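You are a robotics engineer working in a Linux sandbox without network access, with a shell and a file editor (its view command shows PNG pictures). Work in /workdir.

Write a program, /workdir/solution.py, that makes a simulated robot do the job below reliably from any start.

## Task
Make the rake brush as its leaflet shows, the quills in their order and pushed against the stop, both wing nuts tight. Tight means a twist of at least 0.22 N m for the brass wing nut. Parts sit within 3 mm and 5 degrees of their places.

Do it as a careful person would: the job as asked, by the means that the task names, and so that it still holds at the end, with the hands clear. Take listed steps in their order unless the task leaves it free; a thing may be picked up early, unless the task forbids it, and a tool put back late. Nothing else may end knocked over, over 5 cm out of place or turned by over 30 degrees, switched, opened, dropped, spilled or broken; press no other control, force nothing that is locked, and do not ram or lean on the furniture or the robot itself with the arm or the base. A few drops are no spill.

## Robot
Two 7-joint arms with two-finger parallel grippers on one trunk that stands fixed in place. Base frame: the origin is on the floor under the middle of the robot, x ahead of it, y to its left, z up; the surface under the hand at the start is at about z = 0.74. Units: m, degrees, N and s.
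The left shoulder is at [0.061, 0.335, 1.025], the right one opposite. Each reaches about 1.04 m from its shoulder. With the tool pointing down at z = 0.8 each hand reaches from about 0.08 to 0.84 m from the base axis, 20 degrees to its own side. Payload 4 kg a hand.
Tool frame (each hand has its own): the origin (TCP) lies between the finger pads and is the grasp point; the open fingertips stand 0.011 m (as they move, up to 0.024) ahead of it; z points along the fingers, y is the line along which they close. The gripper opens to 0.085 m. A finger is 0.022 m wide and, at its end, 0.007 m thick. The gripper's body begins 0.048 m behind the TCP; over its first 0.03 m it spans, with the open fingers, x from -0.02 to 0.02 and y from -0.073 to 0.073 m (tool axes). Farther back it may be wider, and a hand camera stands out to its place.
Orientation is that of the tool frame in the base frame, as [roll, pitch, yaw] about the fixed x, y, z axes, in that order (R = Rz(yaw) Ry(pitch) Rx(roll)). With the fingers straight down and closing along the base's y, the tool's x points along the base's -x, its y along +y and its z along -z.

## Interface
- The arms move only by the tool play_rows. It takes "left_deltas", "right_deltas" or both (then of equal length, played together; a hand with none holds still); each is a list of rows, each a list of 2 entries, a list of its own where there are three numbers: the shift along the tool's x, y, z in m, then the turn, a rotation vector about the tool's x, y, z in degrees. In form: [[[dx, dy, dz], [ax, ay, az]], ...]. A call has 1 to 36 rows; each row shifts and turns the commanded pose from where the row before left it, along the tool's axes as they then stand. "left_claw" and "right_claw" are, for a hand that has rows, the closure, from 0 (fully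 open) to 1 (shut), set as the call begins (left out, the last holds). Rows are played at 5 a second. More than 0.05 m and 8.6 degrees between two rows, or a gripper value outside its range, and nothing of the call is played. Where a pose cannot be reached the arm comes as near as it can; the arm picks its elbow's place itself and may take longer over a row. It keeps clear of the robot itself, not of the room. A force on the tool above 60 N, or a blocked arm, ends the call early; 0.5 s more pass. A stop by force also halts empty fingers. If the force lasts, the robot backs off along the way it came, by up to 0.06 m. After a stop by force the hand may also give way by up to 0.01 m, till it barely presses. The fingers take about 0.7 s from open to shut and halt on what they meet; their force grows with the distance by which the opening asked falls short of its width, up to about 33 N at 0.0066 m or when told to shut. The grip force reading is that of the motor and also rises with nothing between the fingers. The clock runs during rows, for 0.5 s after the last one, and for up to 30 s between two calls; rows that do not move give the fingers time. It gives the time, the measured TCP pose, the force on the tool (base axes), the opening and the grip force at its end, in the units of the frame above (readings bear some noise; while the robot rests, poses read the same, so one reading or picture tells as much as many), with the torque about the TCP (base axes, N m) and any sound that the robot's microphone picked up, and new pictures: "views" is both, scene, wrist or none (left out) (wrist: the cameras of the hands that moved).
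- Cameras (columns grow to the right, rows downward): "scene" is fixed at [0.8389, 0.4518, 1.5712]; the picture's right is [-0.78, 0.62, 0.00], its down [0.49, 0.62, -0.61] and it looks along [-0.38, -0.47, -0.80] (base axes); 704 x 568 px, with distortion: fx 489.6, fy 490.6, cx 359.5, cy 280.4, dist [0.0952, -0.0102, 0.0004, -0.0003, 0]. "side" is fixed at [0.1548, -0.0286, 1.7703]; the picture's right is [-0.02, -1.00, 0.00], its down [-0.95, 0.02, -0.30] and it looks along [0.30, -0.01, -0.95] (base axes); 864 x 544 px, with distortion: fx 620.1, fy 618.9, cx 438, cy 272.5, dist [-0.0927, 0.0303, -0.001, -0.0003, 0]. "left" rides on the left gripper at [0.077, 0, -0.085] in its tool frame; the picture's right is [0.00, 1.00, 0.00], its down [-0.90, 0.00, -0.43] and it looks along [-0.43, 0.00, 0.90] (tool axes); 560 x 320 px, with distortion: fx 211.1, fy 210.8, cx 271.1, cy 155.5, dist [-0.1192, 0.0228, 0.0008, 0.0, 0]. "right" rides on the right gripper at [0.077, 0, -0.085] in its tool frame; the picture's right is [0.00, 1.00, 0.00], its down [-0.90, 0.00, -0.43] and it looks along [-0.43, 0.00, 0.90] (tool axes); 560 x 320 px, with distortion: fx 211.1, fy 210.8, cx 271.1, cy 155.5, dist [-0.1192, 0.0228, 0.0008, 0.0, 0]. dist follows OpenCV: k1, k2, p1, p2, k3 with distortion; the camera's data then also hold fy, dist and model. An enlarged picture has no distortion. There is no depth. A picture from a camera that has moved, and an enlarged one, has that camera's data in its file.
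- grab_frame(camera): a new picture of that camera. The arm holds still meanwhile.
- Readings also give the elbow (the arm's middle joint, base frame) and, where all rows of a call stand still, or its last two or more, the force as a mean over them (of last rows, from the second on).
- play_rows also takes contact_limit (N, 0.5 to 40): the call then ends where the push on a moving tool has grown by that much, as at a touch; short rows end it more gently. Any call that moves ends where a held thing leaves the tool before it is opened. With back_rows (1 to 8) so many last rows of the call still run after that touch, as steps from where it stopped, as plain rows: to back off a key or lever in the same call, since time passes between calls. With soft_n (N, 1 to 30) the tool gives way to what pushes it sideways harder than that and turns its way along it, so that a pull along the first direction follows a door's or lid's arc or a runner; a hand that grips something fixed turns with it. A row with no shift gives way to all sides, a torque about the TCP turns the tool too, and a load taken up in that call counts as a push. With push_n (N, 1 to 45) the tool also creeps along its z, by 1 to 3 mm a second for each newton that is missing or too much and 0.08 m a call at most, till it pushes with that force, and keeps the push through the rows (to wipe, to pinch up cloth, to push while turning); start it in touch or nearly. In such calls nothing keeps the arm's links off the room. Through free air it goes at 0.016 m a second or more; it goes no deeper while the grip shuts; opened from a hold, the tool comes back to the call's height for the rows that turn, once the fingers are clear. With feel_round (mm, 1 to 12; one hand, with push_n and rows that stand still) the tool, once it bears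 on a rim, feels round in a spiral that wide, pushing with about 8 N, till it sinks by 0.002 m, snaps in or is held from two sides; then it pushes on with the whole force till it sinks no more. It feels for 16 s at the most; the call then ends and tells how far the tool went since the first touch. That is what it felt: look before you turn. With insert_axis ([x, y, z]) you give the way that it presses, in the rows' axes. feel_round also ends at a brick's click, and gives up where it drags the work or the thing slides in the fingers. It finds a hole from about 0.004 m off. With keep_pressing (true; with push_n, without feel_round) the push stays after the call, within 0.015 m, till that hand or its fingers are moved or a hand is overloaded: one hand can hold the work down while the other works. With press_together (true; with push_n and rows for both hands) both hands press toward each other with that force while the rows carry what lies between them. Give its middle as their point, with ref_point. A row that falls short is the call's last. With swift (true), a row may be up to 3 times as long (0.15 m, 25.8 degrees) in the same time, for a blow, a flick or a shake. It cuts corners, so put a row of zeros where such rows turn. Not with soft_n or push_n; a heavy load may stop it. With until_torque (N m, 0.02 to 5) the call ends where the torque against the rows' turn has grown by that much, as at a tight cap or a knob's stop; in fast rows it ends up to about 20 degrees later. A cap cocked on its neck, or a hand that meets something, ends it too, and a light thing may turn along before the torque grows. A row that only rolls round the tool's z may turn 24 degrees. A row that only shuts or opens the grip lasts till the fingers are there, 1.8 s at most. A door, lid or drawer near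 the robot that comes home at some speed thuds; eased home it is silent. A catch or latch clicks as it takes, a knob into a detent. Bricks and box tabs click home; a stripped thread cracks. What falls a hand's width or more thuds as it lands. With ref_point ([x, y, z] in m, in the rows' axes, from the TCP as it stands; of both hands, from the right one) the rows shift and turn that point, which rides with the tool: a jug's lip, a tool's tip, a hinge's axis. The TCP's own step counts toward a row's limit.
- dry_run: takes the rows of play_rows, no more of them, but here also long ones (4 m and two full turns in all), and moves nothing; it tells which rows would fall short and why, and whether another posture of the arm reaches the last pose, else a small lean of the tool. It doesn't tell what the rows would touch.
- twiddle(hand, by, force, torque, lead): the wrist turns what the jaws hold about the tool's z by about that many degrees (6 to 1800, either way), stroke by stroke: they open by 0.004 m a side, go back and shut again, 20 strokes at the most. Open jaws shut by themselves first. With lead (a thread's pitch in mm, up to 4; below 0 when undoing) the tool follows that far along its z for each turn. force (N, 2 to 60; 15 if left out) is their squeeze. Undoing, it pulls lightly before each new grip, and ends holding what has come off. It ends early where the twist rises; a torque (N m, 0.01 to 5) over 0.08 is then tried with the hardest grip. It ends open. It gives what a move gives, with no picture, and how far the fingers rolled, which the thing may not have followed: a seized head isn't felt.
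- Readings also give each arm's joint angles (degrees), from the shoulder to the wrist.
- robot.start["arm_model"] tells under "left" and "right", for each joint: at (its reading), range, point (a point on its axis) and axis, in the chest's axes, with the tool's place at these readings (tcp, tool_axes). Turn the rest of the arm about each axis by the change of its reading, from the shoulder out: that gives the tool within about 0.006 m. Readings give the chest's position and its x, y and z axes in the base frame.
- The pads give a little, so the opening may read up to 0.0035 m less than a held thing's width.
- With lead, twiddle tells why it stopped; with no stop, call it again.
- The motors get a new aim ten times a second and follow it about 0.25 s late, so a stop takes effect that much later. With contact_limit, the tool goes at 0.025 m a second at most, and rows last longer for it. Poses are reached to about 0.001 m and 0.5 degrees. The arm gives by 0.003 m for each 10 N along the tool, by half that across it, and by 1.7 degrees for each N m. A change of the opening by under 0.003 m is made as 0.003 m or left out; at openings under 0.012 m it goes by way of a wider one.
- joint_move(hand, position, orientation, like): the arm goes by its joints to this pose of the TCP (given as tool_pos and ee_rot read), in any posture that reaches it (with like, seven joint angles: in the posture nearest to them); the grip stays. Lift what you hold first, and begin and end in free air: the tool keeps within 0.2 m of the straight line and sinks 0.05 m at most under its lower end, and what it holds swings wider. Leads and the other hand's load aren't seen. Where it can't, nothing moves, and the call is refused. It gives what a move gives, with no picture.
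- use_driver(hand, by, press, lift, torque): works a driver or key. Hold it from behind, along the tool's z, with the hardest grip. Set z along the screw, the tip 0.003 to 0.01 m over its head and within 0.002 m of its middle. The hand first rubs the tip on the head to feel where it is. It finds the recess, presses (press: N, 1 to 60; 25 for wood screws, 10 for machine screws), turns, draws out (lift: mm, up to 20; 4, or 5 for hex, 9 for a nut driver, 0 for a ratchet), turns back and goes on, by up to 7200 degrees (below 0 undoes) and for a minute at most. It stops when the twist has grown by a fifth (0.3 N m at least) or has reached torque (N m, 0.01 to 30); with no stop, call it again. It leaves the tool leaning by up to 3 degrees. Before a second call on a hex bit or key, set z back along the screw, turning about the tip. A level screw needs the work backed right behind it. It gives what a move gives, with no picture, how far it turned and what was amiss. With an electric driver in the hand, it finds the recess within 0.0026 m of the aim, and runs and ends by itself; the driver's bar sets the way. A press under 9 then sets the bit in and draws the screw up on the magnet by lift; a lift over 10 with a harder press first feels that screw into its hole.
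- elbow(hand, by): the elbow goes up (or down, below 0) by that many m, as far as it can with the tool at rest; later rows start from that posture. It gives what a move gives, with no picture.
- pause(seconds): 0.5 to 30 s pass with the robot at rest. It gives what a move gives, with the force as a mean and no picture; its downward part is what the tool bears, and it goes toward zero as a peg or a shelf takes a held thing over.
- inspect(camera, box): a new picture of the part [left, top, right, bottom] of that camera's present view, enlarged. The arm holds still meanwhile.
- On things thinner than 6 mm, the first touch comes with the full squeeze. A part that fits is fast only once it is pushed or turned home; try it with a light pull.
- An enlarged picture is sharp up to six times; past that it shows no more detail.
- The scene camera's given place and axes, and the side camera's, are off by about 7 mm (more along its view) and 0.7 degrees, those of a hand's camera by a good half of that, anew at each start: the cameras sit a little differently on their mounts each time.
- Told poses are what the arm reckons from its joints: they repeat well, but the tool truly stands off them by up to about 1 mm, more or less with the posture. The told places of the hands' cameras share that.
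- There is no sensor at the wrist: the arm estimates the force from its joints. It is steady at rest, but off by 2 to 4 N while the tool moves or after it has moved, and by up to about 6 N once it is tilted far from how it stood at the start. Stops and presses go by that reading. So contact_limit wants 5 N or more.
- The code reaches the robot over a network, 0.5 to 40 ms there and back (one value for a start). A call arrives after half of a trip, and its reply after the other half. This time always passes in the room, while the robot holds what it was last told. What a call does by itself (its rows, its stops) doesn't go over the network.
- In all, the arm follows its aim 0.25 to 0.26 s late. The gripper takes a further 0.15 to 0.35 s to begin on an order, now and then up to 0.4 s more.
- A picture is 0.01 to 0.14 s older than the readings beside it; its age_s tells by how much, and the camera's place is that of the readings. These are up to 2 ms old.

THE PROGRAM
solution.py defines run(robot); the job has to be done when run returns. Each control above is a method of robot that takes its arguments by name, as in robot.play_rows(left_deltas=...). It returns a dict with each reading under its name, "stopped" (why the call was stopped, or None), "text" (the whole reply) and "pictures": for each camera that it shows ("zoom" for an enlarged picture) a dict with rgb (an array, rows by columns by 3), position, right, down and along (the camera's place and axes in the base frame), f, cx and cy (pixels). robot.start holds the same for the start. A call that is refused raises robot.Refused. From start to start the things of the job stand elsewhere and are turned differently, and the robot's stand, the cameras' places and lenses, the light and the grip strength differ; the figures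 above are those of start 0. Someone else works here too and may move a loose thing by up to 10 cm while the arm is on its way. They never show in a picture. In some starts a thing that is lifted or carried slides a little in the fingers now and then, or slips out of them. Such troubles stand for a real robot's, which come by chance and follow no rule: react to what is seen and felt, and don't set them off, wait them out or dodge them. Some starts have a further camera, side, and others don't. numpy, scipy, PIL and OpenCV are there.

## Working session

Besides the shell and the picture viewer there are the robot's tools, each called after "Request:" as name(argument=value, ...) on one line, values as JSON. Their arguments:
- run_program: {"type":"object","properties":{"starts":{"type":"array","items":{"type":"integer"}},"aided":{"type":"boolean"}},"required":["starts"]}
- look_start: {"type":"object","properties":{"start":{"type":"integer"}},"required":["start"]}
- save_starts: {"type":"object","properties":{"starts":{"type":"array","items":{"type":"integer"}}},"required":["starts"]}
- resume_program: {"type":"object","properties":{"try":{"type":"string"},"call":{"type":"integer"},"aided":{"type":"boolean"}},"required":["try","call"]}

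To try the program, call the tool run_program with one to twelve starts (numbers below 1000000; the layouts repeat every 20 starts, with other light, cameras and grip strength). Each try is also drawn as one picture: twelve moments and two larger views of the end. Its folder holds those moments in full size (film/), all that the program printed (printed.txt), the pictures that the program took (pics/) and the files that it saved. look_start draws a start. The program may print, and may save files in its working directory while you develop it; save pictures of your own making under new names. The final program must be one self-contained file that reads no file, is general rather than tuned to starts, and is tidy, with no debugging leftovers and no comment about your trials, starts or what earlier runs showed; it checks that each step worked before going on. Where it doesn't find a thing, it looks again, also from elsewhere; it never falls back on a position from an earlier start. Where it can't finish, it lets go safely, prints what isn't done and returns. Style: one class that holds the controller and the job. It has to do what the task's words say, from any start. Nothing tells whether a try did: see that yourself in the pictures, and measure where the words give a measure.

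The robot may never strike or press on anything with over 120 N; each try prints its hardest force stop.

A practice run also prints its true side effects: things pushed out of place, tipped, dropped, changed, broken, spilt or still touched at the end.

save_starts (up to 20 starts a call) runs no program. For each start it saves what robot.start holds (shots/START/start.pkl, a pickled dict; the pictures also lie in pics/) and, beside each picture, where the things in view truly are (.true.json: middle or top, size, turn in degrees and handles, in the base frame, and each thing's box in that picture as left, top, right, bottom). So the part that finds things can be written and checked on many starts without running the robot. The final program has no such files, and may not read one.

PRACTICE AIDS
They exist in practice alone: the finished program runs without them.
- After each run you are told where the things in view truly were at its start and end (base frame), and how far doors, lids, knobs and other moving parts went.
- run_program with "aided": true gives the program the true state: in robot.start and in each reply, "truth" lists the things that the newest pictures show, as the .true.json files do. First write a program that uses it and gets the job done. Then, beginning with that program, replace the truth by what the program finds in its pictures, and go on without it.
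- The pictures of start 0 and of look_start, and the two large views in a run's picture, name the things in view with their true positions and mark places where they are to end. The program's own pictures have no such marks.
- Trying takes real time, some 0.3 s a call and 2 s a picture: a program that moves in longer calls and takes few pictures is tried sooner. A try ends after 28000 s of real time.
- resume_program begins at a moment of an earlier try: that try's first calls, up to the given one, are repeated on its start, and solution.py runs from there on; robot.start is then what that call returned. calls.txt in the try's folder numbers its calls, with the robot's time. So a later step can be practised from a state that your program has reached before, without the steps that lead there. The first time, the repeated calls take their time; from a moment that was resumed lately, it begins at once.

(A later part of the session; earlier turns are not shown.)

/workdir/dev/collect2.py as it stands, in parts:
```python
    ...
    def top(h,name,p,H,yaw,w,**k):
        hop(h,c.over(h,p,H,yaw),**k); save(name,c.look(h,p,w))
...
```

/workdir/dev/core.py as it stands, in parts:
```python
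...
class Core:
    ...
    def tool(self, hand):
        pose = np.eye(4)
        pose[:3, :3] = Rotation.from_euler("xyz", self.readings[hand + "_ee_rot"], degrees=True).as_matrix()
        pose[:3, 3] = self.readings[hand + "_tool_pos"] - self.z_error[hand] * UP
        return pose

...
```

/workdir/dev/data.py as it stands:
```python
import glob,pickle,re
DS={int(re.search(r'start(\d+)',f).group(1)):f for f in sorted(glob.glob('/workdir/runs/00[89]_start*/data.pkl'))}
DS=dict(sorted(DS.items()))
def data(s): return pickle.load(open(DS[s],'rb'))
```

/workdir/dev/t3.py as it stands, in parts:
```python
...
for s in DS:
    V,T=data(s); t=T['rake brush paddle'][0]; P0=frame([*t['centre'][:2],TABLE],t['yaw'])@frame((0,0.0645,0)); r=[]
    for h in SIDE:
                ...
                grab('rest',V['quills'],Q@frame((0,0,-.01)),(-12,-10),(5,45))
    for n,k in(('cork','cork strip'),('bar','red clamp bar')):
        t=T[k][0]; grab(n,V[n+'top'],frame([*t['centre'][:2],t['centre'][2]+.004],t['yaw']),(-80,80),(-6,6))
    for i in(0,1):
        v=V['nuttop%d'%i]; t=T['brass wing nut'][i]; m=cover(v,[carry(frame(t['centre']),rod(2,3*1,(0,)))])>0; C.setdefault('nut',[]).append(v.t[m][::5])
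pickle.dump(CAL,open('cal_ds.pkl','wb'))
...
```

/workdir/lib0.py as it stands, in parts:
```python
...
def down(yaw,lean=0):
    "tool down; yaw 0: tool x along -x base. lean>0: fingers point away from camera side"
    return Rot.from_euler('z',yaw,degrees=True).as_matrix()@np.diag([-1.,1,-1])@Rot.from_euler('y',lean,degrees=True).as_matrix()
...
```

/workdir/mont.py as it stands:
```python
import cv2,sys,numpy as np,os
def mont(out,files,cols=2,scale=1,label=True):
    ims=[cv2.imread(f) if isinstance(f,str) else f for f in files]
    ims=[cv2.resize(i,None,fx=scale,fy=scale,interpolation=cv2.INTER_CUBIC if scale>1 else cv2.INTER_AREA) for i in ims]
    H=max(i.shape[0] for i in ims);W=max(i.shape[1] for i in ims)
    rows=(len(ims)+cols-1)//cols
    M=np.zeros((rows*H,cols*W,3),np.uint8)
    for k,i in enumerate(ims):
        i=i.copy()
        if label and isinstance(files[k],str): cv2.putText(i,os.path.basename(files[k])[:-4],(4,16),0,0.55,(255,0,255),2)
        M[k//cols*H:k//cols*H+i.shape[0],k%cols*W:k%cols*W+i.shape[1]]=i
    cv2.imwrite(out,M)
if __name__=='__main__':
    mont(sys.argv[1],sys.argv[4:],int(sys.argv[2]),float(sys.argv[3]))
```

View /workdir/v/a.png

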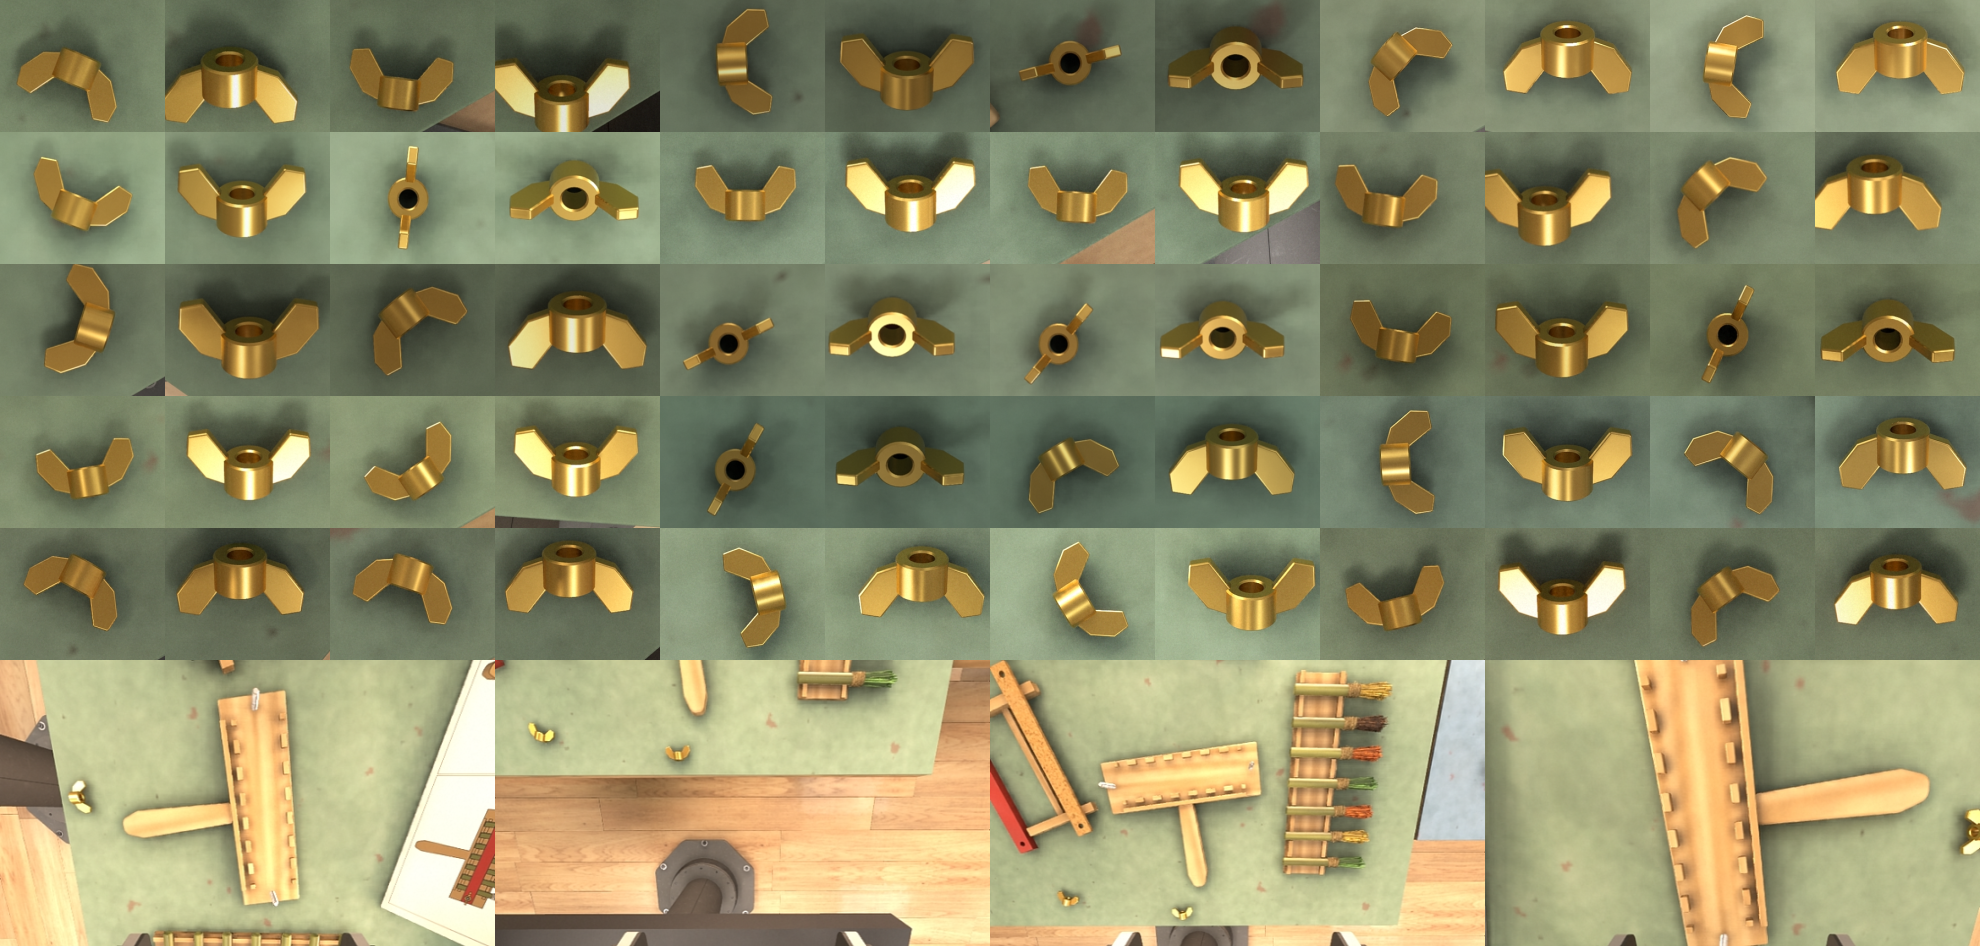

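```bash
mkdir -p /workdir/src && cd /workdir && cat > src/a_head.py <<'EOF'
"""Makes the rake brush: seven quills, the cork strip, the red clamp bar and two wing nuts.

Things are found with the hand cameras, first roughly on a plan of the table top, then exactly by
fitting their outlines to close pictures. Every step is looked at afterwards and redone if need be.
Poses are 4 x 4 matrices in the base frame, in metres and degrees; shapes are given in millimetres.
"""
import itertools
from types import SimpleNamespace

import cv2
import numpy as np
from scipy.spatial.transform import Rotation

MM = 0.001
TABLE = 0.74
UP = np.array([0.0, 0.0, 1.0])
SIDE = {"left": 1, "right": -1}
OTHER = {"left": "right", "right": "left"}
JAW = 0.085
STILL = [[0, 0, 0], [0, 0, 0]]

PLAN_CELL = 2 * MM
PLAN_CORNER = np.array([0.16, -0.56])
PLAN_SHAPE = (370, 560)


# Poses

def wrap(angle, period=360.0):
    return (angle + period / 2) % period - period / 2


def frame(origin=(0, 0, 0), yaw=0.0, pitch=0.0):
    pose = np.eye(4)
    pose[:3, :3] = Rotation.from_euler("ZY", [yaw, pitch], degrees=True).as_matrix()
    pose[:3, 3] = origin
    return pose


def nudge(step):
    """The pose of a shift followed by a rotation vector, six numbers in all."""
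    pose = np.eye(4)
    pose[:3, :3] = Rotation.from_rotvec(step[3:6], degrees=True).as_matrix()
    pose[:3, 3] = step[:3]
    return pose


def gap(start, end):
    """The step that leads from one pose to another, in the axes of the first."""
    change = np.linalg.inv(start) @ end
    return np.r_[change[:3, 3], Rotation.from_matrix(change[:3, :3]).as_rotvec(degrees=True)]


def carry(pose, points):
    return np.asarray(points, float) @ pose[:3, :3].T + pose[:3, 3]


def raised(pose, height):
    return frame(height * UP) @ pose


def yaw_of(pose):
    return np.degrees(np.arctan2(-pose[0, 1], pose[1, 1]))


def lean_of(pose):
    return np.degrees(np.arcsin(pose[2, 0]))


def hand_pose(tcp, yaw, lean=0.0):
    """Fingers down. At yaw 0 the camera is on the robot's side; a lean above 0 lifts the camera."""
    return frame(tcp, yaw, lean) @ np.diag([-1.0, 1.0, -1.0, 1.0])


def tip_reach(opening):
    """How far the fingertips stand ahead of the TCP."""
    return MM * np.interp(opening / MM, [17, 26, 34, 43, 51, 68, 85], [24.2, 23.8, 23.2, 22.0, 20.8, 16.9, 11.3])


def pinch(tips, yaw, opening, lean=0.0):
    """The hand's pose that has the middle between the fingertips at tips."""
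    return hand_pose(tips, yaw, lean) @ frame(-tip_reach(opening) * UP)


def arm_vector(hand, tool):
    """From the shoulder to the wrist."""
    return tool[:3, 3] - 0.309 * tool[:3, 2] - (0.061, 0.335 * SIDE[hand], 1.025)


def easy_yaw(hand, yaw):
    """Of yaw and its opposite, the one nearer to the middle of the wrist's range."""
    return wrap(yaw - 155 * SIDE[hand], 180) + 155 * SIDE[hand]


# Parts: each is a list of convex solids with their colours

def block(xs, ys, zs):
    return MM * np.array(list(itertools.product(xs, ys, zs)), float)


def rod(axis, *rings, at=(0, 0)):
    """A round solid along an axis, from (place, radius) pairs."""
    angles = np.linspace(0, 2 * np.pi, 24, endpoint=False)
    circle = np.c_[np.cos(angles), np.sin(angles)]
    return MM * np.vstack([np.insert(at + radius * circle, axis, place, axis=1) for place, radius in rings])


def finger_solids(opening):
    half, tip = opening / 2 / MM, tip_reach(opening) / MM
    solids = [block((-22, 22), (-45, 45), (-80, -46))]
    for side in (-1, 1):
        solids.append(block((-12, 12), (side * (half - 0.7), side * (half + 14)), (tip - 40, tip + 1)))
        solids.append(np.vstack([block((-16, 16), (side * (half - 1), side * (half + 27)), (tip - 55, tip - 37)),
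                                 block((-21, 21), (side * 5, side * 72), (-70,))]))
    return solids


def part(name, solids, colours, marks, edged, level, spread, period=360):
    """marks: the groups of solids that give it away on the plan; edged: how many solids have a sharp outline;
    level: how high its origin usually lies; spread: how far it may be off a pose from the plan (mm, degrees)."""
    return SimpleNamespace(name=name, solids=solids, colours=colours, marks=marks, edged=edged, level=level * MM,
                           spread=spread, period=period)


# Ranges of log(red / green) and log(blue / green), taken relative to the table top.
TABLE_TINT = (-0.08, 0.24, -0.1, 0.07)
WOOD_TINT = (0.17, 9, -9, 9)
CORK_TINT = (0.28, 0.56, -0.52, -0.255)
RED_TINT = (0.53, 9, -0.12, 9)
CANE_TINT = (0.05, 0.235, -9, -0.02)
TWINE_TINT = (0.225, 0.42, -0.4, -0.08)
BRASS_TINT = (0.1, 0.6, -9, -0.26)
TUFT_TINTS = {"pine": (0.5, 9, -9, -0.14), "flax": (0.19, 0.46, -9, -0.3), "iris": (-9, 0.04, -9, -0.11),
              "coconut": (0.2, 0.55, -0.16, 0.14)}

# The paddle's origin is on the table between the studs; x runs along the head and y towards the tufts.
STUDS = (-100, 100)
STUD_TOP = 48
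HANDLE = MM * np.array([(side * x, y, z) for side in (-1, 1) for z in (1, 12)
                        for x, y in ((11.5, -37), (15.3, -141), (9.6, -158), (4, -162))])
HEAD = np.vstack([block((-112, 112), (-37, 33), (0.6, 11.4)), block((-111.4, 111.4), (-36.4, 32.4), (0, 12))])
TRIM = [block((-90, 90), (24, 30), (12, 18))] + [rod(2, (12, 3), (STUD_TOP, 3), at=(x, 0)) for x in STUDS]
PADDLE = part("paddle", [HEAD, HANDLE, block((-90, 90), (-37, -31), (12, 21))] + TRIM, [WOOD_TINT] * 6,
              [[0], [1]], 3, 0, (5, 5, 0, 0, 0, 3))

# A quill's origin is the middle of its butt; x runs towards the tuft.
QUILL_SOLIDS = [rod(0, (0, 5), (1, 6), (72, 6)), rod(0, (72, 7.3), (90, 7.3)), rod(0, (91, 7), (124, 9))]
QUILLS = {kind: part(kind + " quill", QUILL_SOLIDS, [CANE_TINT, TWINE_TINT, tint], [[0], [2]], 2, 12, (5, 5, 6, 0, 3, 4))
          for kind, tint in TUFT_TINTS.items()}
ORDER = ("pine", "flax", "iris", "coconut", "iris", "flax", "pine")
SLOTS = [frame(MM * np.array([x, -31, 18]), 90) for x in range(-78, 79, 26)]

# A strip's origin is the middle of its underside.
CORK = part("cork strip", [block((-112, 112), (-11, 11), (0, 6))], [CORK_TINT], [[0]], 1, 12, (5, 5, 10, 0, 4, 3), 180)
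BAR = part("red clamp bar", [block((-112, 112), (-11, 11), (0, 12))], [RED_TINT], [[0]], 1, 4, (5, 5, 10, 0, 4, 3), 180)

# A nut's origin is the middle of its base, with the wings along y. Its bore runs along z, or along x when it lies.
WING = ((6, 2), (12, 4.2), (17, 11.2), (16.4, 17), (11.2, 18), (6, 10))
NUT_SOLIDS = [rod(2, (0, 6.6), (0.4, 7), (9.6, 7), (10, 6.6))] + [
    MM * np.array([(x, side * y, z) for x in (-1.5, 1.5) for y, z in WING]) for side in (-1, 1)]
NUT = part("wing nut", NUT_SOLIDS, [BRASS_TINT] * 3, [[0, 1, 2]], 3, 0, (4, 4, 0, 0, 0, 10), 180)
LYING_NUT = part("wing nut", [solid[:, ::-1] for solid in NUT_SOLIDS], [BRASS_TINT] * 3, [[0, 1, 2]], 3, 7,
                 (4, 4, 0, 5, 0, 10))


# Pictures

def camera_pose(picture):
    pose = np.eye(4)
    axes = np.stack([picture["right"], picture["down"], picture["along"]], 1)
    pose[:3, :3] = Rotation.from_matrix(axes).as_matrix()
    pose[:3, 3] = picture["position"]
    return pose


def project(view, points):
    local = (np.asarray(points) - view.pose[:3, 3]) @ view.pose[:3, :3]
    return view.f * local[..., :2] / np.maximum(local[..., 2:], 1e-3) + view.centre


def sample(image, pixels):
    pixels = pixels.astype(np.float32)
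    return cv2.remap(image, pixels[..., 0], pixels[..., 1], cv2.INTER_LINEAR)


def fill(shape, outlines, grow=0):
    """A mask of the convex hulls of some sets of pixels, grown by so many pixels."""
    mask = np.zeros(shape[:2], np.uint8)
    for pixels in outlines:
        cv2.fillConvexPoly(mask, cv2.convexHull(np.round(16 * pixels.clip(-1e4, 1e4)).astype(np.int32)), 1, shift=4)
    return cv2.dilate(mask, cv2.getStructuringElement(cv2.MORPH_ELLIPSE, (2 * grow + 1, 2 * grow + 1))) > 0


def chroma(rgb):
    light = np.log(cv2.GaussianBlur(rgb.astype(np.float32), (0, 0), 0.6) + 4)
    return light[..., ::2] - light[..., 1:2]


def table_chroma(rgb):
    values = chroma(rgb).reshape(-1, 2)
    rough = np.median(values[values.sum(1) < np.percentile(values.sum(1), 35)], axis=0)
    return np.median(values[np.linalg.norm(values - rough, axis=1) < 0.08], axis=0)


def tint_of(rgb, table):
    """Each pixel's hue relative to the table. Wood and brass that glare are given their hue back."""
    tint = chroma(rgb) - table
    tint[..., 0] = np.where(rgb[..., 0] >= 250, np.maximum(tint[..., 0], 0.32), tint[..., 0])
    tint[..., 1] = np.where(rgb[..., 1] >= 246, np.minimum(tint[..., 1], -0.4), tint[..., 1])
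    return tint


def likeness(tint, colour):
    """1 well inside a colour's range, 0 well outside."""
    red, blue = tint[..., 0], tint[..., 1]
    depth = np.minimum.reduce([red - colour[0], colour[1] - red, blue - colour[2], colour[3] - blue])
    return np.clip(0.5 + depth / 0.08, 0, 1)


def unhidden(view, hidden=()):
    """1 where neither the fingers nor the hidden solids are in the picture."""
    solids = [carry(view.tool, solid) for solid in finger_solids(view.opening)] + list(hidden)
    return 1 - fill(view.tint.shape, [project(view, solid) for solid in solids], 1).astype(np.float32)


def outline(view, thing, pose):
    """Points along the thing's outline, in its own frame, with their outward normals in the picture and their solids."""
    hulls, points, normals, owners = [], [], [], []
    for i, solid in enumerate(thing.solids):
        pixels = project(view, carry(pose, solid))
        order = cv2.convexHull(pixels.astype(np.float32), returnPoints=False).ravel()
        sides = np.roll(pixels[order], -1, 0) - pixels[order]
        lengths = np.maximum(np.linalg.norm(sides, axis=1), 1e-9)
        outward = sides[:, ::-1] * (1, -1) / lengths[:, None]
        hulls.append((pixels[order], outward))
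        if i < thing.edged:
            run = np.r_[0, np.cumsum(lengths)]
            at = np.arange(2, run[-1], max(4, run[-1] / 600))
            k = np.searchsorted(run, at) - 1
            share = ((at - run[k]) / lengths[k])[:, None]
            points.append(solid[order[k]] * (1 - share) + solid[np.roll(order, -1)[k]] * share)
            normals.append(outward[k])
            owners.append(np.full(len(k), i))
    points, normals, owners = np.vstack(points), np.vstack(normals), np.concatenate(owners)
    beside = project(view, carry(pose, points)) + 2 * normals
    keep = np.ones(len(points), bool)
    for i, (corners, outward) in enumerate(hulls):
        covers = np.array([j < i or (j > i and thing.colours[j] == thing.colours[i]) for j in range(thing.edged)])
        keep &= ~covers[owners] | (((beside[:, None] - corners) * outward).sum(2).max(1) > 0.5)
    return points[keep], normals[keep], owners[keep]


def find_edges(view, thing, pose, reach, clear):
    """Where the picture shows the thing's outline, within reach (mm) of where pose puts it."""
    points, normals, owners = outline(view, thing, pose)
    pixels = project(view, carry(pose, points))
    if not len(points):
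        return SimpleNamespace(points=points, normals=normals, pixels=pixels, shown=0, scale=1.0)
    scale = MM * view.f / np.linalg.norm(carry(pose, points.mean(0)) - view.pose[:3, 3])
    span = max(int(reach * scale), 2)
    offsets = np.arange(-span - 3, span + 4)
    lines = pixels[:, None] + offsets[:, None] * normals[:, None]
    usable = cv2.erode(sample(clear, lines), np.ones((1, 7), np.uint8)) > 0.99
    tints = sample(view.tint, lines)
    inside = likeness(tints, np.array(thing.colours, np.float32)[owners].T[..., None])
    drop = cv2.filter2D(inside, -1, np.array([[1, 2, 2, 0, -2, -2, -1]]) / 5) * usable
    best = 3 + (drop * (1 - 0.3 * (offsets / span) ** 2))[:, 3:-3].argmax(1)
    each = np.arange(len(points))
    found = usable[:, span + 3] & (drop[each, best] > 0.3)
    across = tints[each[:, None], best[:, None] + np.arange(-3, 4)]
    contrast = across[:, :1] - across[:, -1:]
    filled = ((across - across[:, -1:]) * contrast).sum(2) / ((contrast ** 2).sum(2) + 1e-9)
    edge = pixels + (offsets[best] - 3.5 + filled.clip(0, 1).sum(1))[:, None] * normals
    return SimpleNamespace(points=points[found], normals=normals[found], pixels=edge[found],
                           shown=usable[:, span + 3].sum(), scale=scale)


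def align(views, thing, place, count, reaches, hidden=()):
    """Finds the count numbers, each of the order of 1, for which place(numbers) puts the thing's outline on its
    edges in the views. Returns them and, for each view, the share of the outline that is matched."""
    def errors(numbers):
        pose = place(numbers)
        return [((project(view, carry(pose, e.points)) - e.pixels) * e.normals).sum(1) for view, e in zip(views, edges)]

    numbers = np.zeros(count)
    clear = [unhidden(view, hidden) for view in views]
    for reach in reaches:
        pose = place(numbers)
        edges = [find_edges(view, thing, pose, reach, mask) for view, mask in zip(views, clear)]
        slack = np.concatenate([np.full(len(e.points), max(0.7, reach * e.scale / 3)) for e in edges])
        for _ in range(4):
            now = np.concatenate(errors(numbers))
            slopes = np.stack([np.concatenate(errors(numbers + step)) - now for step in 1e-3 * np.eye(count)]) / 1e-3
            weighted = slopes * 0.25 / (1 + (now / slack) ** 2)
            numbers = numbers - np.linalg.solve(weighted @ slopes.T + np.eye(count), weighted @ now + numbers)
    return numbers, [(np.abs(error) < max(1.5, 0.6 * e.scale)).sum() / max(e.shown, 30)
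                     for error, e in zip(errors(numbers), edges)]


def fit(views, thing, guess, spread=None, hidden=(), reaches=(6, 4, 2, 1.2)):
    """The thing's pose near guess, and how well the worst of the views bears it out (0 to 1)."""
    spread = np.array(spread or thing.spread) * (MM, MM, MM, 1, 1, 1)
    numbers, shares = align(views, thing, lambda numbers: guess @ nudge(numbers * spread), 6, reaches, hidden)
    return guess @ nudge(numbers * spread), min(shares)


def fit_mount(views, paddle):
    """How a camera truly sits on its mount, from several views of the paddle; also the paddle and the match."""
    def place(numbers):
        for view in views:
            view.pose = view.told @ nudge(numbers[:6] * spread[:6])
        return paddle @ frame((*(numbers * spread)[6:8], 0), numbers[8] * spread[8])

    spread = np.array([5 * MM, 5 * MM, 5 * MM, 0.6, 0.6, 0.6, 10 * MM, 10 * MM, 5])
    numbers, shares = align(views, PADDLE, place, 9, (12, 8, 4, 2, 1.2, 1.2))
    return nudge(numbers[:6] * spread[:6]), place(numbers), min(shares)


# The plan: the table top's tint as seen from straight above, NaN where it has not been seen

def cells(points):
    """Column and row on the plan."""
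    return ((np.asarray(points)[..., :2] - PLAN_CORNER) / PLAN_CELL)[..., ::-1]


def draw_plan(plan, views):
    """Enters some views on the plan, taking each cell from the one that looks down on it most steeply."""
    ground = PLAN_CORNER + PLAN_CELL * np.moveaxis(np.indices(PLAN_SHAPE), 0, -1)
    points = np.dstack([ground, np.full(PLAN_SHAPE, TABLE + 13 * MM)])
    best = np.full(PLAN_SHAPE, 0.65)
    for view in views:
        pixels = project(view, points)
        rays = view.pose[:3, 3] - points
        steepness = rays[..., 2] / np.linalg.norm(rays, axis=2) * (sample(unhidden(view), pixels) > 0.99)
        plan[steepness > best] = sample(view.tint, pixels)[steepness > best]
        best = np.maximum(best, steepness)


def match(plan, thing):
    """The places on the plan that look like the thing, as (score, pose), the best first."""
    layers = [np.nan_to_num(2 * likeness(plan, thing.colours[mark[0]]) - 1) for mark in thing.marks]
    radius = int(np.linalg.norm(np.vstack(thing.solids)[:, :2], axis=1).max() / PLAN_CELL) + 6
    size = (2 * radius + 1,) * 2
    best, heading = np.zeros(PLAN_SHAPE, np.float32), np.zeros(PLAN_SHAPE)
    for yaw in range(0, thing.period, 4 if radius > 30 else 10):
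        shapes = [carry(frame(yaw=yaw), solid)[:, 1::-1] / PLAN_CELL + radius for solid in thing.solids]
        score = 1.0
        for mark, layer in zip(thing.marks, layers):
            inside = fill(size, [shapes[i] for i in mark])
            around = fill(size, [shapes[i] for i in mark], 4) & ~fill(size, shapes, 1)
            kernel = (inside / inside.sum() - around / around.sum()) / 2
            score = np.minimum(score, cv2.filter2D(layer, -1, kernel, borderType=cv2.BORDER_CONSTANT))
        heading[score > best] = yaw
        best = np.maximum(best, score)
    peaks = np.argwhere((best > 0.3) & (best == cv2.dilate(best, np.ones((15, 15), np.uint8))))
    found = [(best[i, j], frame((*(PLAN_CORNER + PLAN_CELL * np.array([i, j])), TABLE + thing.level), heading[i, j]))
             for i, j in peaks]
    return sorted(found, key=lambda item: -item[0])


def free_room(plan, ignored=()):
    """For each cell of the plan, the distance to the nearest thing on the table or to its edge."""
    bare = np.nan_to_num(likeness(plan, TABLE_TINT)) > 0.5
    bare |= fill(PLAN_SHAPE, [cells(solid) for solid in ignored], 2)
    return PLAN_CELL * cv2.distanceTransform(cv2.medianBlur(bare.astype(np.uint8), 3), cv2.DIST_L2, 3)
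EOF
cat > dev/env.py <<'EOF'
exec(open('/workdir/src/a_head.py').read())
import pickle,sys,glob,os,json,time
sys.path.insert(0,'/workdir')
from mont import mont
exec(open('/workdir/dev/data.py').read())
np.set_printoptions(suppress=True,linewidth=200,precision=4)
def load(f): return pickle.load(open(f,'rb'))
def bgr(v): return np.ascontiguousarray(v.rgb[...,::-1])
def draw(v,thing,pose,k=1,im=None,col=(255,0,255)):
    im=cv2.resize(bgr(v),None,fx=k,fy=k,interpolation=cv2.INTER_CUBIC) if im is None else im
    for u in (project(v,carry(pose,outline(v,thing,pose)[0]))+.5)*k:
        if 0<=u[0]<im.shape[1]-1 and 0<=u[1]<im.shape[0]-1: im[int(u[1]):int(u[1])+2,int(u[0]):int(u[0])+2]=col
    return im
def planpic(plan):
    t=np.nan_to_num(plan); im=np.dstack([np.exp(t[...,1])*.8,np.ones(PLAN_SHAPE),np.exp(t[...,0])*.9]); im=(im/im.max(2,keepdims=True)*220).astype(np.uint8); im[np.isnan(plan[...,0])]=0
    return np.ascontiguousarray(im[::-1,::-1])
def prep(s):
    V,T=data(s)
    for h in SIDE:
        tb=table_chroma(V['sv_%s1'%h].rgb)
        for v in V.values():
            if v.hand==h: v.tint=tint_of(v.rgb,tb)
    return V,T
EOF
cat > dev/t5.py <<'EOF'
exec(open('/workdir/dev/env.py').read())
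o=[]
for s in DS:
    V,T=prep(s); plan=np.full((*PLAN_SHAPE,2),np.nan,np.float32); t0=time.time()
    draw_plan(plan,[V['sv_%s%d'%(h,i)] for h in SIDE for i in(0,1)]); r=[]
    def rep(things,name,off):
        ts=[np.array(t['centre'][:2]) for t in T[name][:1 if 'paddle' in name else 2]]; good={}; bad=0
        for th in things:
            for sc,p in match(plan,th):
                d=[np.linalg.norm(carry(p,off)[:2]-t) for t in ts]
                if min(d)<0.016: good[int(np.argmin(d))]=max(good.get(int(np.argmin(d)),0),sc)
                elif min(d)>0.03: bad=max(bad,sc)
        r.append(f"{name[:4]} {min(good.get(i,0) for i in range(len(ts))):.2f}/{bad:.2f}")
    rep([PADDLE],'rake brush paddle',(0,-.0645,0)); rep([CORK],'cork strip',(0,0,0)); rep([BAR],'red clamp bar',(0,0,0)); rep([NUT,LYING_NUT],'brass wing nut',(0.004,0,0))
    for k in QUILLS: rep([QUILLS[k]],[n for n in T if n.startswith(k)][0],(.0635,0,0))
    print(s,*r,'%.1fs'%(time.time()-t0))
    if s in(1,10,15): 
        o.append(planpic(plan)); f=free_room(plan); o.append(cv2.cvtColor((np.clip(f/0.05,0,1)*200+55*(f>0)).astype(np.uint8)[::-1,::-1],cv2.COLOR_GRAY2BGR))
mont('/workdir/v/a.png',o[::2]+o[1::2],3)
EOF
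python3 dev/t5.py
```

```text
1 rake 0.89/0.34 cork 0.78/0.00 red  0.94/0.34 bras 0.83/0.74 pine 0.77/0.00 flax 0.76/0.00 iris 0.78/0.00 coco 0.76/0.31 8.1s
2 rake 0.87/0.33 cork 0.83/0.00 red  0.96/0.41 bras 0.73/0.73 pine 0.77/0.00 flax 0.79/0.00 iris 0.79/0.00 coco 0.78/0.30 8.3s
3 rake 0.94/0.40 cork 0.83/0.00 red  0.91/0.35 bras 0.74/0.72 pine 0.76/0.00 flax 0.78/0.00 iris 0.76/0.00 coco 0.80/0.34 7.9s
4 rake 0.94/0.34 cork 0.79/0.00 red  0.93/0.40 bras 0.74/0.77 pine 0.78/0.00 flax 0.77/0.00 iris 0.77/0.00 coco 0.77/0.37 7.8s
5 rake 0.83/0.35 cork 0.77/0.00 red  0.88/0.35 bras 0.77/0.73 pine 0.74/0.00 flax 0.76/0.00 iris 0.79/0.00 coco 0.75/0.31 7.1s
6 rake 0.87/0.39 cork 0.81/0.00 red  0.89/0.00 bras 0.82/0.77 pine 0.81/0.00 flax 0.71/0.00 iris 0.75/0.00 coco 0.72/0.34 7.5s
7 rake 0.76/0.37 cork 0.82/0.00 red  0.96/0.35 bras 0.77/0.79 pine 0.77/0.00 flax 0.75/0.00 iris 0.77/0.00 coco 0.77/0.34 7.8s
8 rake 0.90/0.34 cork 0.80/0.00 red  0.98/0.31 bras 0.62/0.75 pine 0.78/0.00 flax 0.75/0.30 iris 0.76/0.00 coco 0.75/0.32 8.0s
9 rake 0.88/0.33 cork 0.72/0.00 red  0.97/0.00 bras 0.79/0.75 pine 0.76/0.00 flax 0.74/0.00 iris 0.75/0.00 coco 0.77/0.00 7.8s
10 rake 0.94/0.37 cork 0.83/0.00 red  0.88/0.35 bras 0.72/0.75 pine 0.66/0.00 flax 0.67/0.00 iris 0.68/0.00 coco 0.78/0.31 7.5s
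11 rake 0.74/0.35 cork 0.80/0.00 red  0.92/0.33 bras 0.57/0.80 pine 0.77/0.00 flax 0.72/0.00 iris 0.78/0.00 coco 0.77/0.33 7.2s
12 rake 0.97/0.36 cork 0.83/0.00 red  0.93/0.33 bras 0.75/0.80 pine 0.75/0.00 flax 0.76/0.31 iris 0.73/0.00 coco 0.75/0.33 6.8s
15 rake 0.82/0.35 cork 0.74/0.00 red  0.97/0.33 bras 0.81/0.76 pine 0.83/0.00 flax 0.79/0.33 iris 0.81/0.00 coco 0.77/0.35 6.7s
17 rake 0.92/0.33 cork 0.87/0.00 red  0.93/0.32 bras 0.69/0.75 pine 0.76/0.00 flax 0.77/0.00 iris 0.81/0.00 coco 0.77/0.35 7.2s
19 rake 0.86/0.34 cork 0.78/0.00 red  0.94/0.00 bras 0.73/0.82 pine 0.75/0.00 flax 0.77/0.00 iris 0.75/0.00 coco 0.75/0.31 7.7s
```

View /workdir/v/a.png

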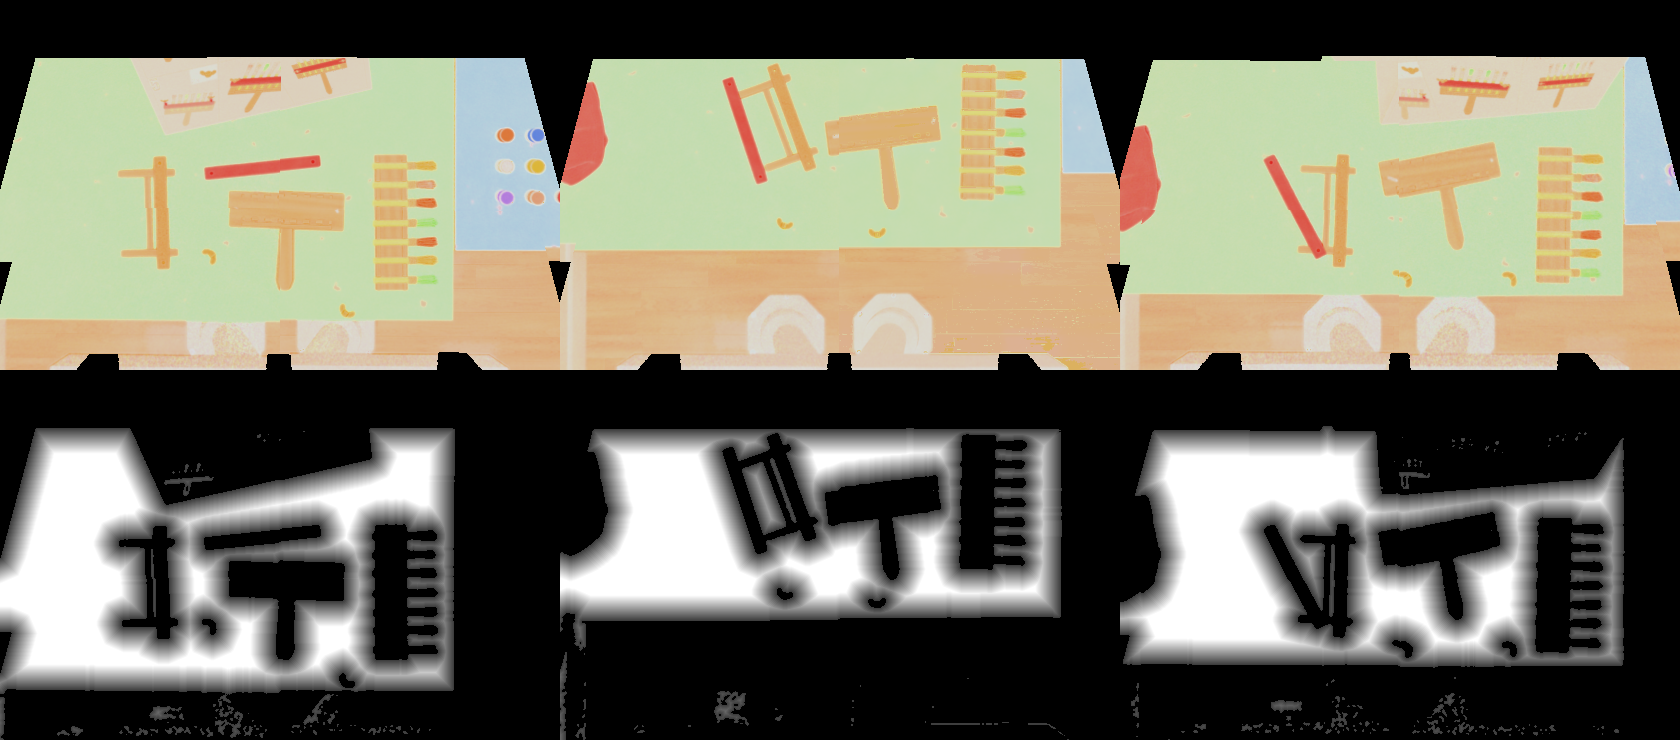

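```bash
cd /workdir && cat > dev/t6.py <<'EOF'
exec(open('/workdir/dev/env.py').read())
o=[]
def near(v,things,p,r=0.03):
    plan=np.full((*PLAN_SHAPE,2),np.nan,np.float32); draw_plan(plan,[v])
    L=[(sc,th,q) for th in things for sc,q in match(plan,th) if np.linalg.norm(carry(q,np.vstack(th.solids).mean(0))[:2]-p[:2])<r]
    return sorted(L,key=lambda a:-a[0])
f=lambda a:' '.join('%5.1f'%x for x in a)
for s in DS:
    V,T=prep(s); t=T['rake brush paddle'][0]; P0=frame([*t['centre'][:2],TABLE],t['yaw'])@frame((0,0.0645,0)); r=[]
    for h in SIDE:
        e,p,sh=fit_mount([V[f'cal_{h}{i}'] for i in range(3)],P0); r.append('%.2f'%sh)
        for v in V.values():
            if v.hand==h: v.pose=v.told@e
    Q=sorted([t for k,v in T.items() if k.endswith(' quill') for t in v],key=lambda t:t['centre'][0])
    for i in(0,4):
        t=Q[i]; th=QUILLS[t['name'].split()[0]]; G=frame(t['centre'],wrap(t['yaw'],180)-90)@frame((-.0635,0,0))
        g=near(V['quills'],[th],np.array(t['centre']))[0][2]; p1,s1=fit([V['quills']],th,g); p,s2=fit([V['quills'],V['quillpre%d'%i]],th,p1); d=gap(G,p)
        r.append(f'|Q {s1:.2f} {s2:.2f} z1{(p1[2,3]-.752)*1e3:5.1f} {f(d[:3]*1e3)} p{d[4]:4.1f}')
        if s in(3,10): o.append(draw(V['quillpre%d'%i],th,p))
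    for n,k,th in(('cork','cork strip',CORK),('bar','red clamp bar',BAR)):
        t=T[k][0]; g=near(V[n+'top'],[th],np.array(t['centre']))[0][2]; p1,s1=fit([V[n+'top']],th,g); p,s2=fit([V[n+'top'],V[n+'pre']],th,p1)
        d=carry(p,(0,0,t['size'][2]/2))-t['centre']; r.append(f'|{n[0]} {s1:.2f} {s2:.2f} {f(d*1e3)} p{abs(lean_of(p)):4.1f}/{t["tilt"]}')
        if s in(3,10): o.append(draw(V[n+'pre'],th,p))
    for i in(0,1):
        t=T['brass wing nut'][i]; F=[]
        for sc,th,g in near(V['nuttop%d'%i],[NUT,LYING_NUT],np.array(t['centre'])):
            p,s1=fit([V['nuttop%d'%i]],th,g); F.append((s1,th,p))
        F.sort(key=lambda a:-a[0]); s1,th,p=F[0]; p,s2=fit([V['nuttop%d'%i],V['nutpre%d'%i]],th,p)
        r.append(f"|N{'ok' if (th is NUT)==(t['tilt']==0) else 'BAD'} {s1:.2f}/{F[1][0] if len(F)>1 else 0:.2f} {s2:.2f}")
        if s in(2,19): o.append(draw(V['nutpre%d'%i],th,p))
    print('%2d'%s,*r)
mont('/workdir/v/a.png',o,4,0.9)
EOF
python3 dev/t6.py
```

```text
 1 0.90 0.92 |Q 0.91 0.85 z1 -3.1  -2.9  -0.2  -2.3 p-1.0 |Q 0.99 0.88 z1 -2.4  -1.6  -0.4  -1.6 p-1.7 |c 0.94 0.87   0.6   0.2  -0.5 p 0.8/0 |b 1.00 0.89   2.7  -0.8   0.5 p 0.9/0 |Nok 0.99/0.99 0.64 |Nok 0.98/0.17 0.65
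 2 0.89 0.85 |Q 0.88 0.83 z1 -2.6  -3.0  -0.9  -3.0 p-1.3 |Q 0.99 0.85 z1 -3.3  -1.9  -0.6  -2.8 p-1.5 |c 0.92 0.92  -1.2   0.5  -1.0 p 0.8/0 |b 0.99 1.00  -1.4   0.7   0.7 p 0.1/0 |Nok 1.00/0.12 0.87 |Nok 0.97/0.14 0.97
 3 0.97 0.96 |Q 0.91 0.86 z1 -3.2   0.7  -0.7  -1.3 p-1.9 |Q 0.89 0.84 z1 -2.0  -0.1  -0.4  -1.3 p-2.1 |c 0.95 0.92   1.1   0.6   0.4 p 1.2/0 |b 0.98 0.98   1.1   0.6   1.7 p 0.2/0 |Nok 1.00/0.17 0.99 |Nok 1.00/1.00 0.99
 4 0.90 0.91 |Q 0.85 0.85 z1 -1.1  -2.7   0.3  -1.8 p-1.0 |Q 0.97 0.89 z1 -0.4  -1.5   0.2  -0.8 p-2.6 |c 0.94 0.93  -1.4  -0.6  -0.8 p 1.3/0 |b 0.98 0.98  -1.0  -0.5   1.1 p 0.7/0 |Nok 1.00/0.15 0.89 |Nok 0.99/0.13 0.96
 5 0.88 0.96 |Q 0.87 0.74 z1  1.4  -0.9  -0.5  -0.5 p-1.8 |Q 0.97 0.83 z1 -1.7  -0.2   0.1  -0.2 p-1.4 |c 0.92 0.90   1.4   0.8   0.0 p 0.0/0 |b 0.99 0.99   0.9   0.3   0.9 p 2.7/5 |Nok 0.99/0.15 0.92 |Nok 0.98/0.96 0.86
 6 0.83 0.92 |Q 0.93 0.82 z1 -1.9  -0.7  -0.1  -0.7 p-1.5 |Q 0.87 0.89 z1 -1.6  -1.6  -0.2  -1.7 p-0.9 |c 0.91 0.85  -1.9  -0.9   1.6 p 0.9/0 |b 1.00 0.95  -1.4  -1.6   2.4 p 0.3/0 |Nok 1.00/0.99 0.97 |Nok 1.00/0.16 0.94
 7 0.90 0.83 |Q 0.89 0.82 z1 -2.7   0.1  -0.7  -4.3 p-2.0 |Q 0.96 0.85 z1 -2.7  -0.8  -0.2  -4.1 p-1.9 |c 0.93 0.90   0.6  -0.1  -0.8 p 0.7/0 |b 1.00 0.92   0.5  -0.1   0.9 p 3.7/4 |Nok 0.99/0.16 0.68 |Nok 0.99/0.15 0.85
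 8 0.91 0.84 |Q 0.85 0.84 z1 -0.6  -3.4  -0.4  -3.1 p-2.0 |Q 0.97 0.85 z1 -3.5  -2.4  -1.1  -2.7 p-2.6 |c 0.93 0.92   0.4  -1.4  -1.4 p 0.5/0 |b 0.92 0.90   4.0  -1.9   3.2 p 0.3/0 |Nok 0.99/0.15 0.33 |Nok 0.99/0.15 0.96
 9 0.82 0.84 |Q 0.90 0.85 z1 -2.5  -2.3   0.6  -1.4 p-2.2 |Q 0.97 0.88 z1 -3.0  -2.4  -0.0  -1.8 p-1.6 |c 0.90 0.90  -1.0  -1.0   0.6 p 0.3/0 |b 1.00 0.98  -0.8  -0.7   1.6 p 0.6/0 |Nok 0.99/0.13 0.99 |Nok 0.97/0.15 0.97
10 0.87 0.91 |Q 0.92 0.82 z1 -3.7  -2.3   0.2  -1.5 p-1.3 |Q 0.68 0.67 z1 -4.2  -2.3  -0.2  -1.9 p-1.2 |c 0.88 0.88  -2.3   1.6  -0.4 p 0.0/0 |b 0.96 0.94  -2.7   0.8   3.4 p 0.6/0 |Nok 0.98/0.23 0.90 |Nok 1.00/0.99 0.90
11 0.92 0.91 |Q 0.86 0.81 z1 -1.3  -1.2   0.8  -2.5 p-1.0 |Q 0.99 0.89 z1 -2.4  -0.2   0.0  -2.1 p-1.7 |c 0.95 0.93   1.8   0.1   0.1 p 0.1/0 |b 0.98 0.97   1.6  -0.5   1.7 p 0.4/0 |Nok 0.99/0.14 0.65 |Nok 0.99/0.13 0.71
12 0.97 0.98 |Q 0.93 0.86 z1 -1.6  -0.6  -0.4  -0.6 p-1.6 |Q 0.99 0.88 z1 -2.1  -1.8  -0.2  -1.4 p-1.5 |c 0.98 0.96   1.0  -0.6   0.5 p 0.5/0 |b 1.00 0.97   1.0  -0.9   2.2 p 0.3/0 |Nok 0.99/0.13 0.24 |Nok 0.99/0.13 0.63
15 0.93 0.85 |Q 0.89 0.81 z1 -0.7  -2.8   1.1  -2.9 p-1.9 |Q 0.99 0.83 z1 -4.5  -3.4   0.6  -3.7 p-1.3 |c 0.92 0.92  -1.3   0.6  -0.5 p 0.7/0 |b 0.99 0.95  -1.0  -0.2   2.3 p 3.6/4 |Nok 1.00/0.13 0.95 |Nok 1.00/0.17 0.98
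17 0.93 0.90 |Q 0.96 0.85 z1 -3.4  -0.8   0.3  -1.5 p-1.3 |Q 0.96 0.87 z1 -2.2  -0.9  -0.1  -1.6 p-1.2 |c 0.94 0.96   2.5  -0.5   1.0 p 0.6/0 |b 1.00 0.94   2.4  -0.2   2.0 p 0.5/0 |Nok 1.00/0.18 0.99 |Nok 1.00/0.17 0.95
19 0.90 0.89 |Q 0.89 0.84 z1 -2.2  -1.6  -0.9  -3.1 p-1.5 |Q 0.94 0.87 z1 -2.6  -1.1  -0.1  -2.3 p-1.6 |c 0.92 0.91   1.2   0.6  -1.3 p 0.0/0 |b 1.00 0.94   1.0   0.1   1.9 p 0.9/0 |Nok 1.00/0.16 0.93 |Nok 0.99/0.14 0.86
```

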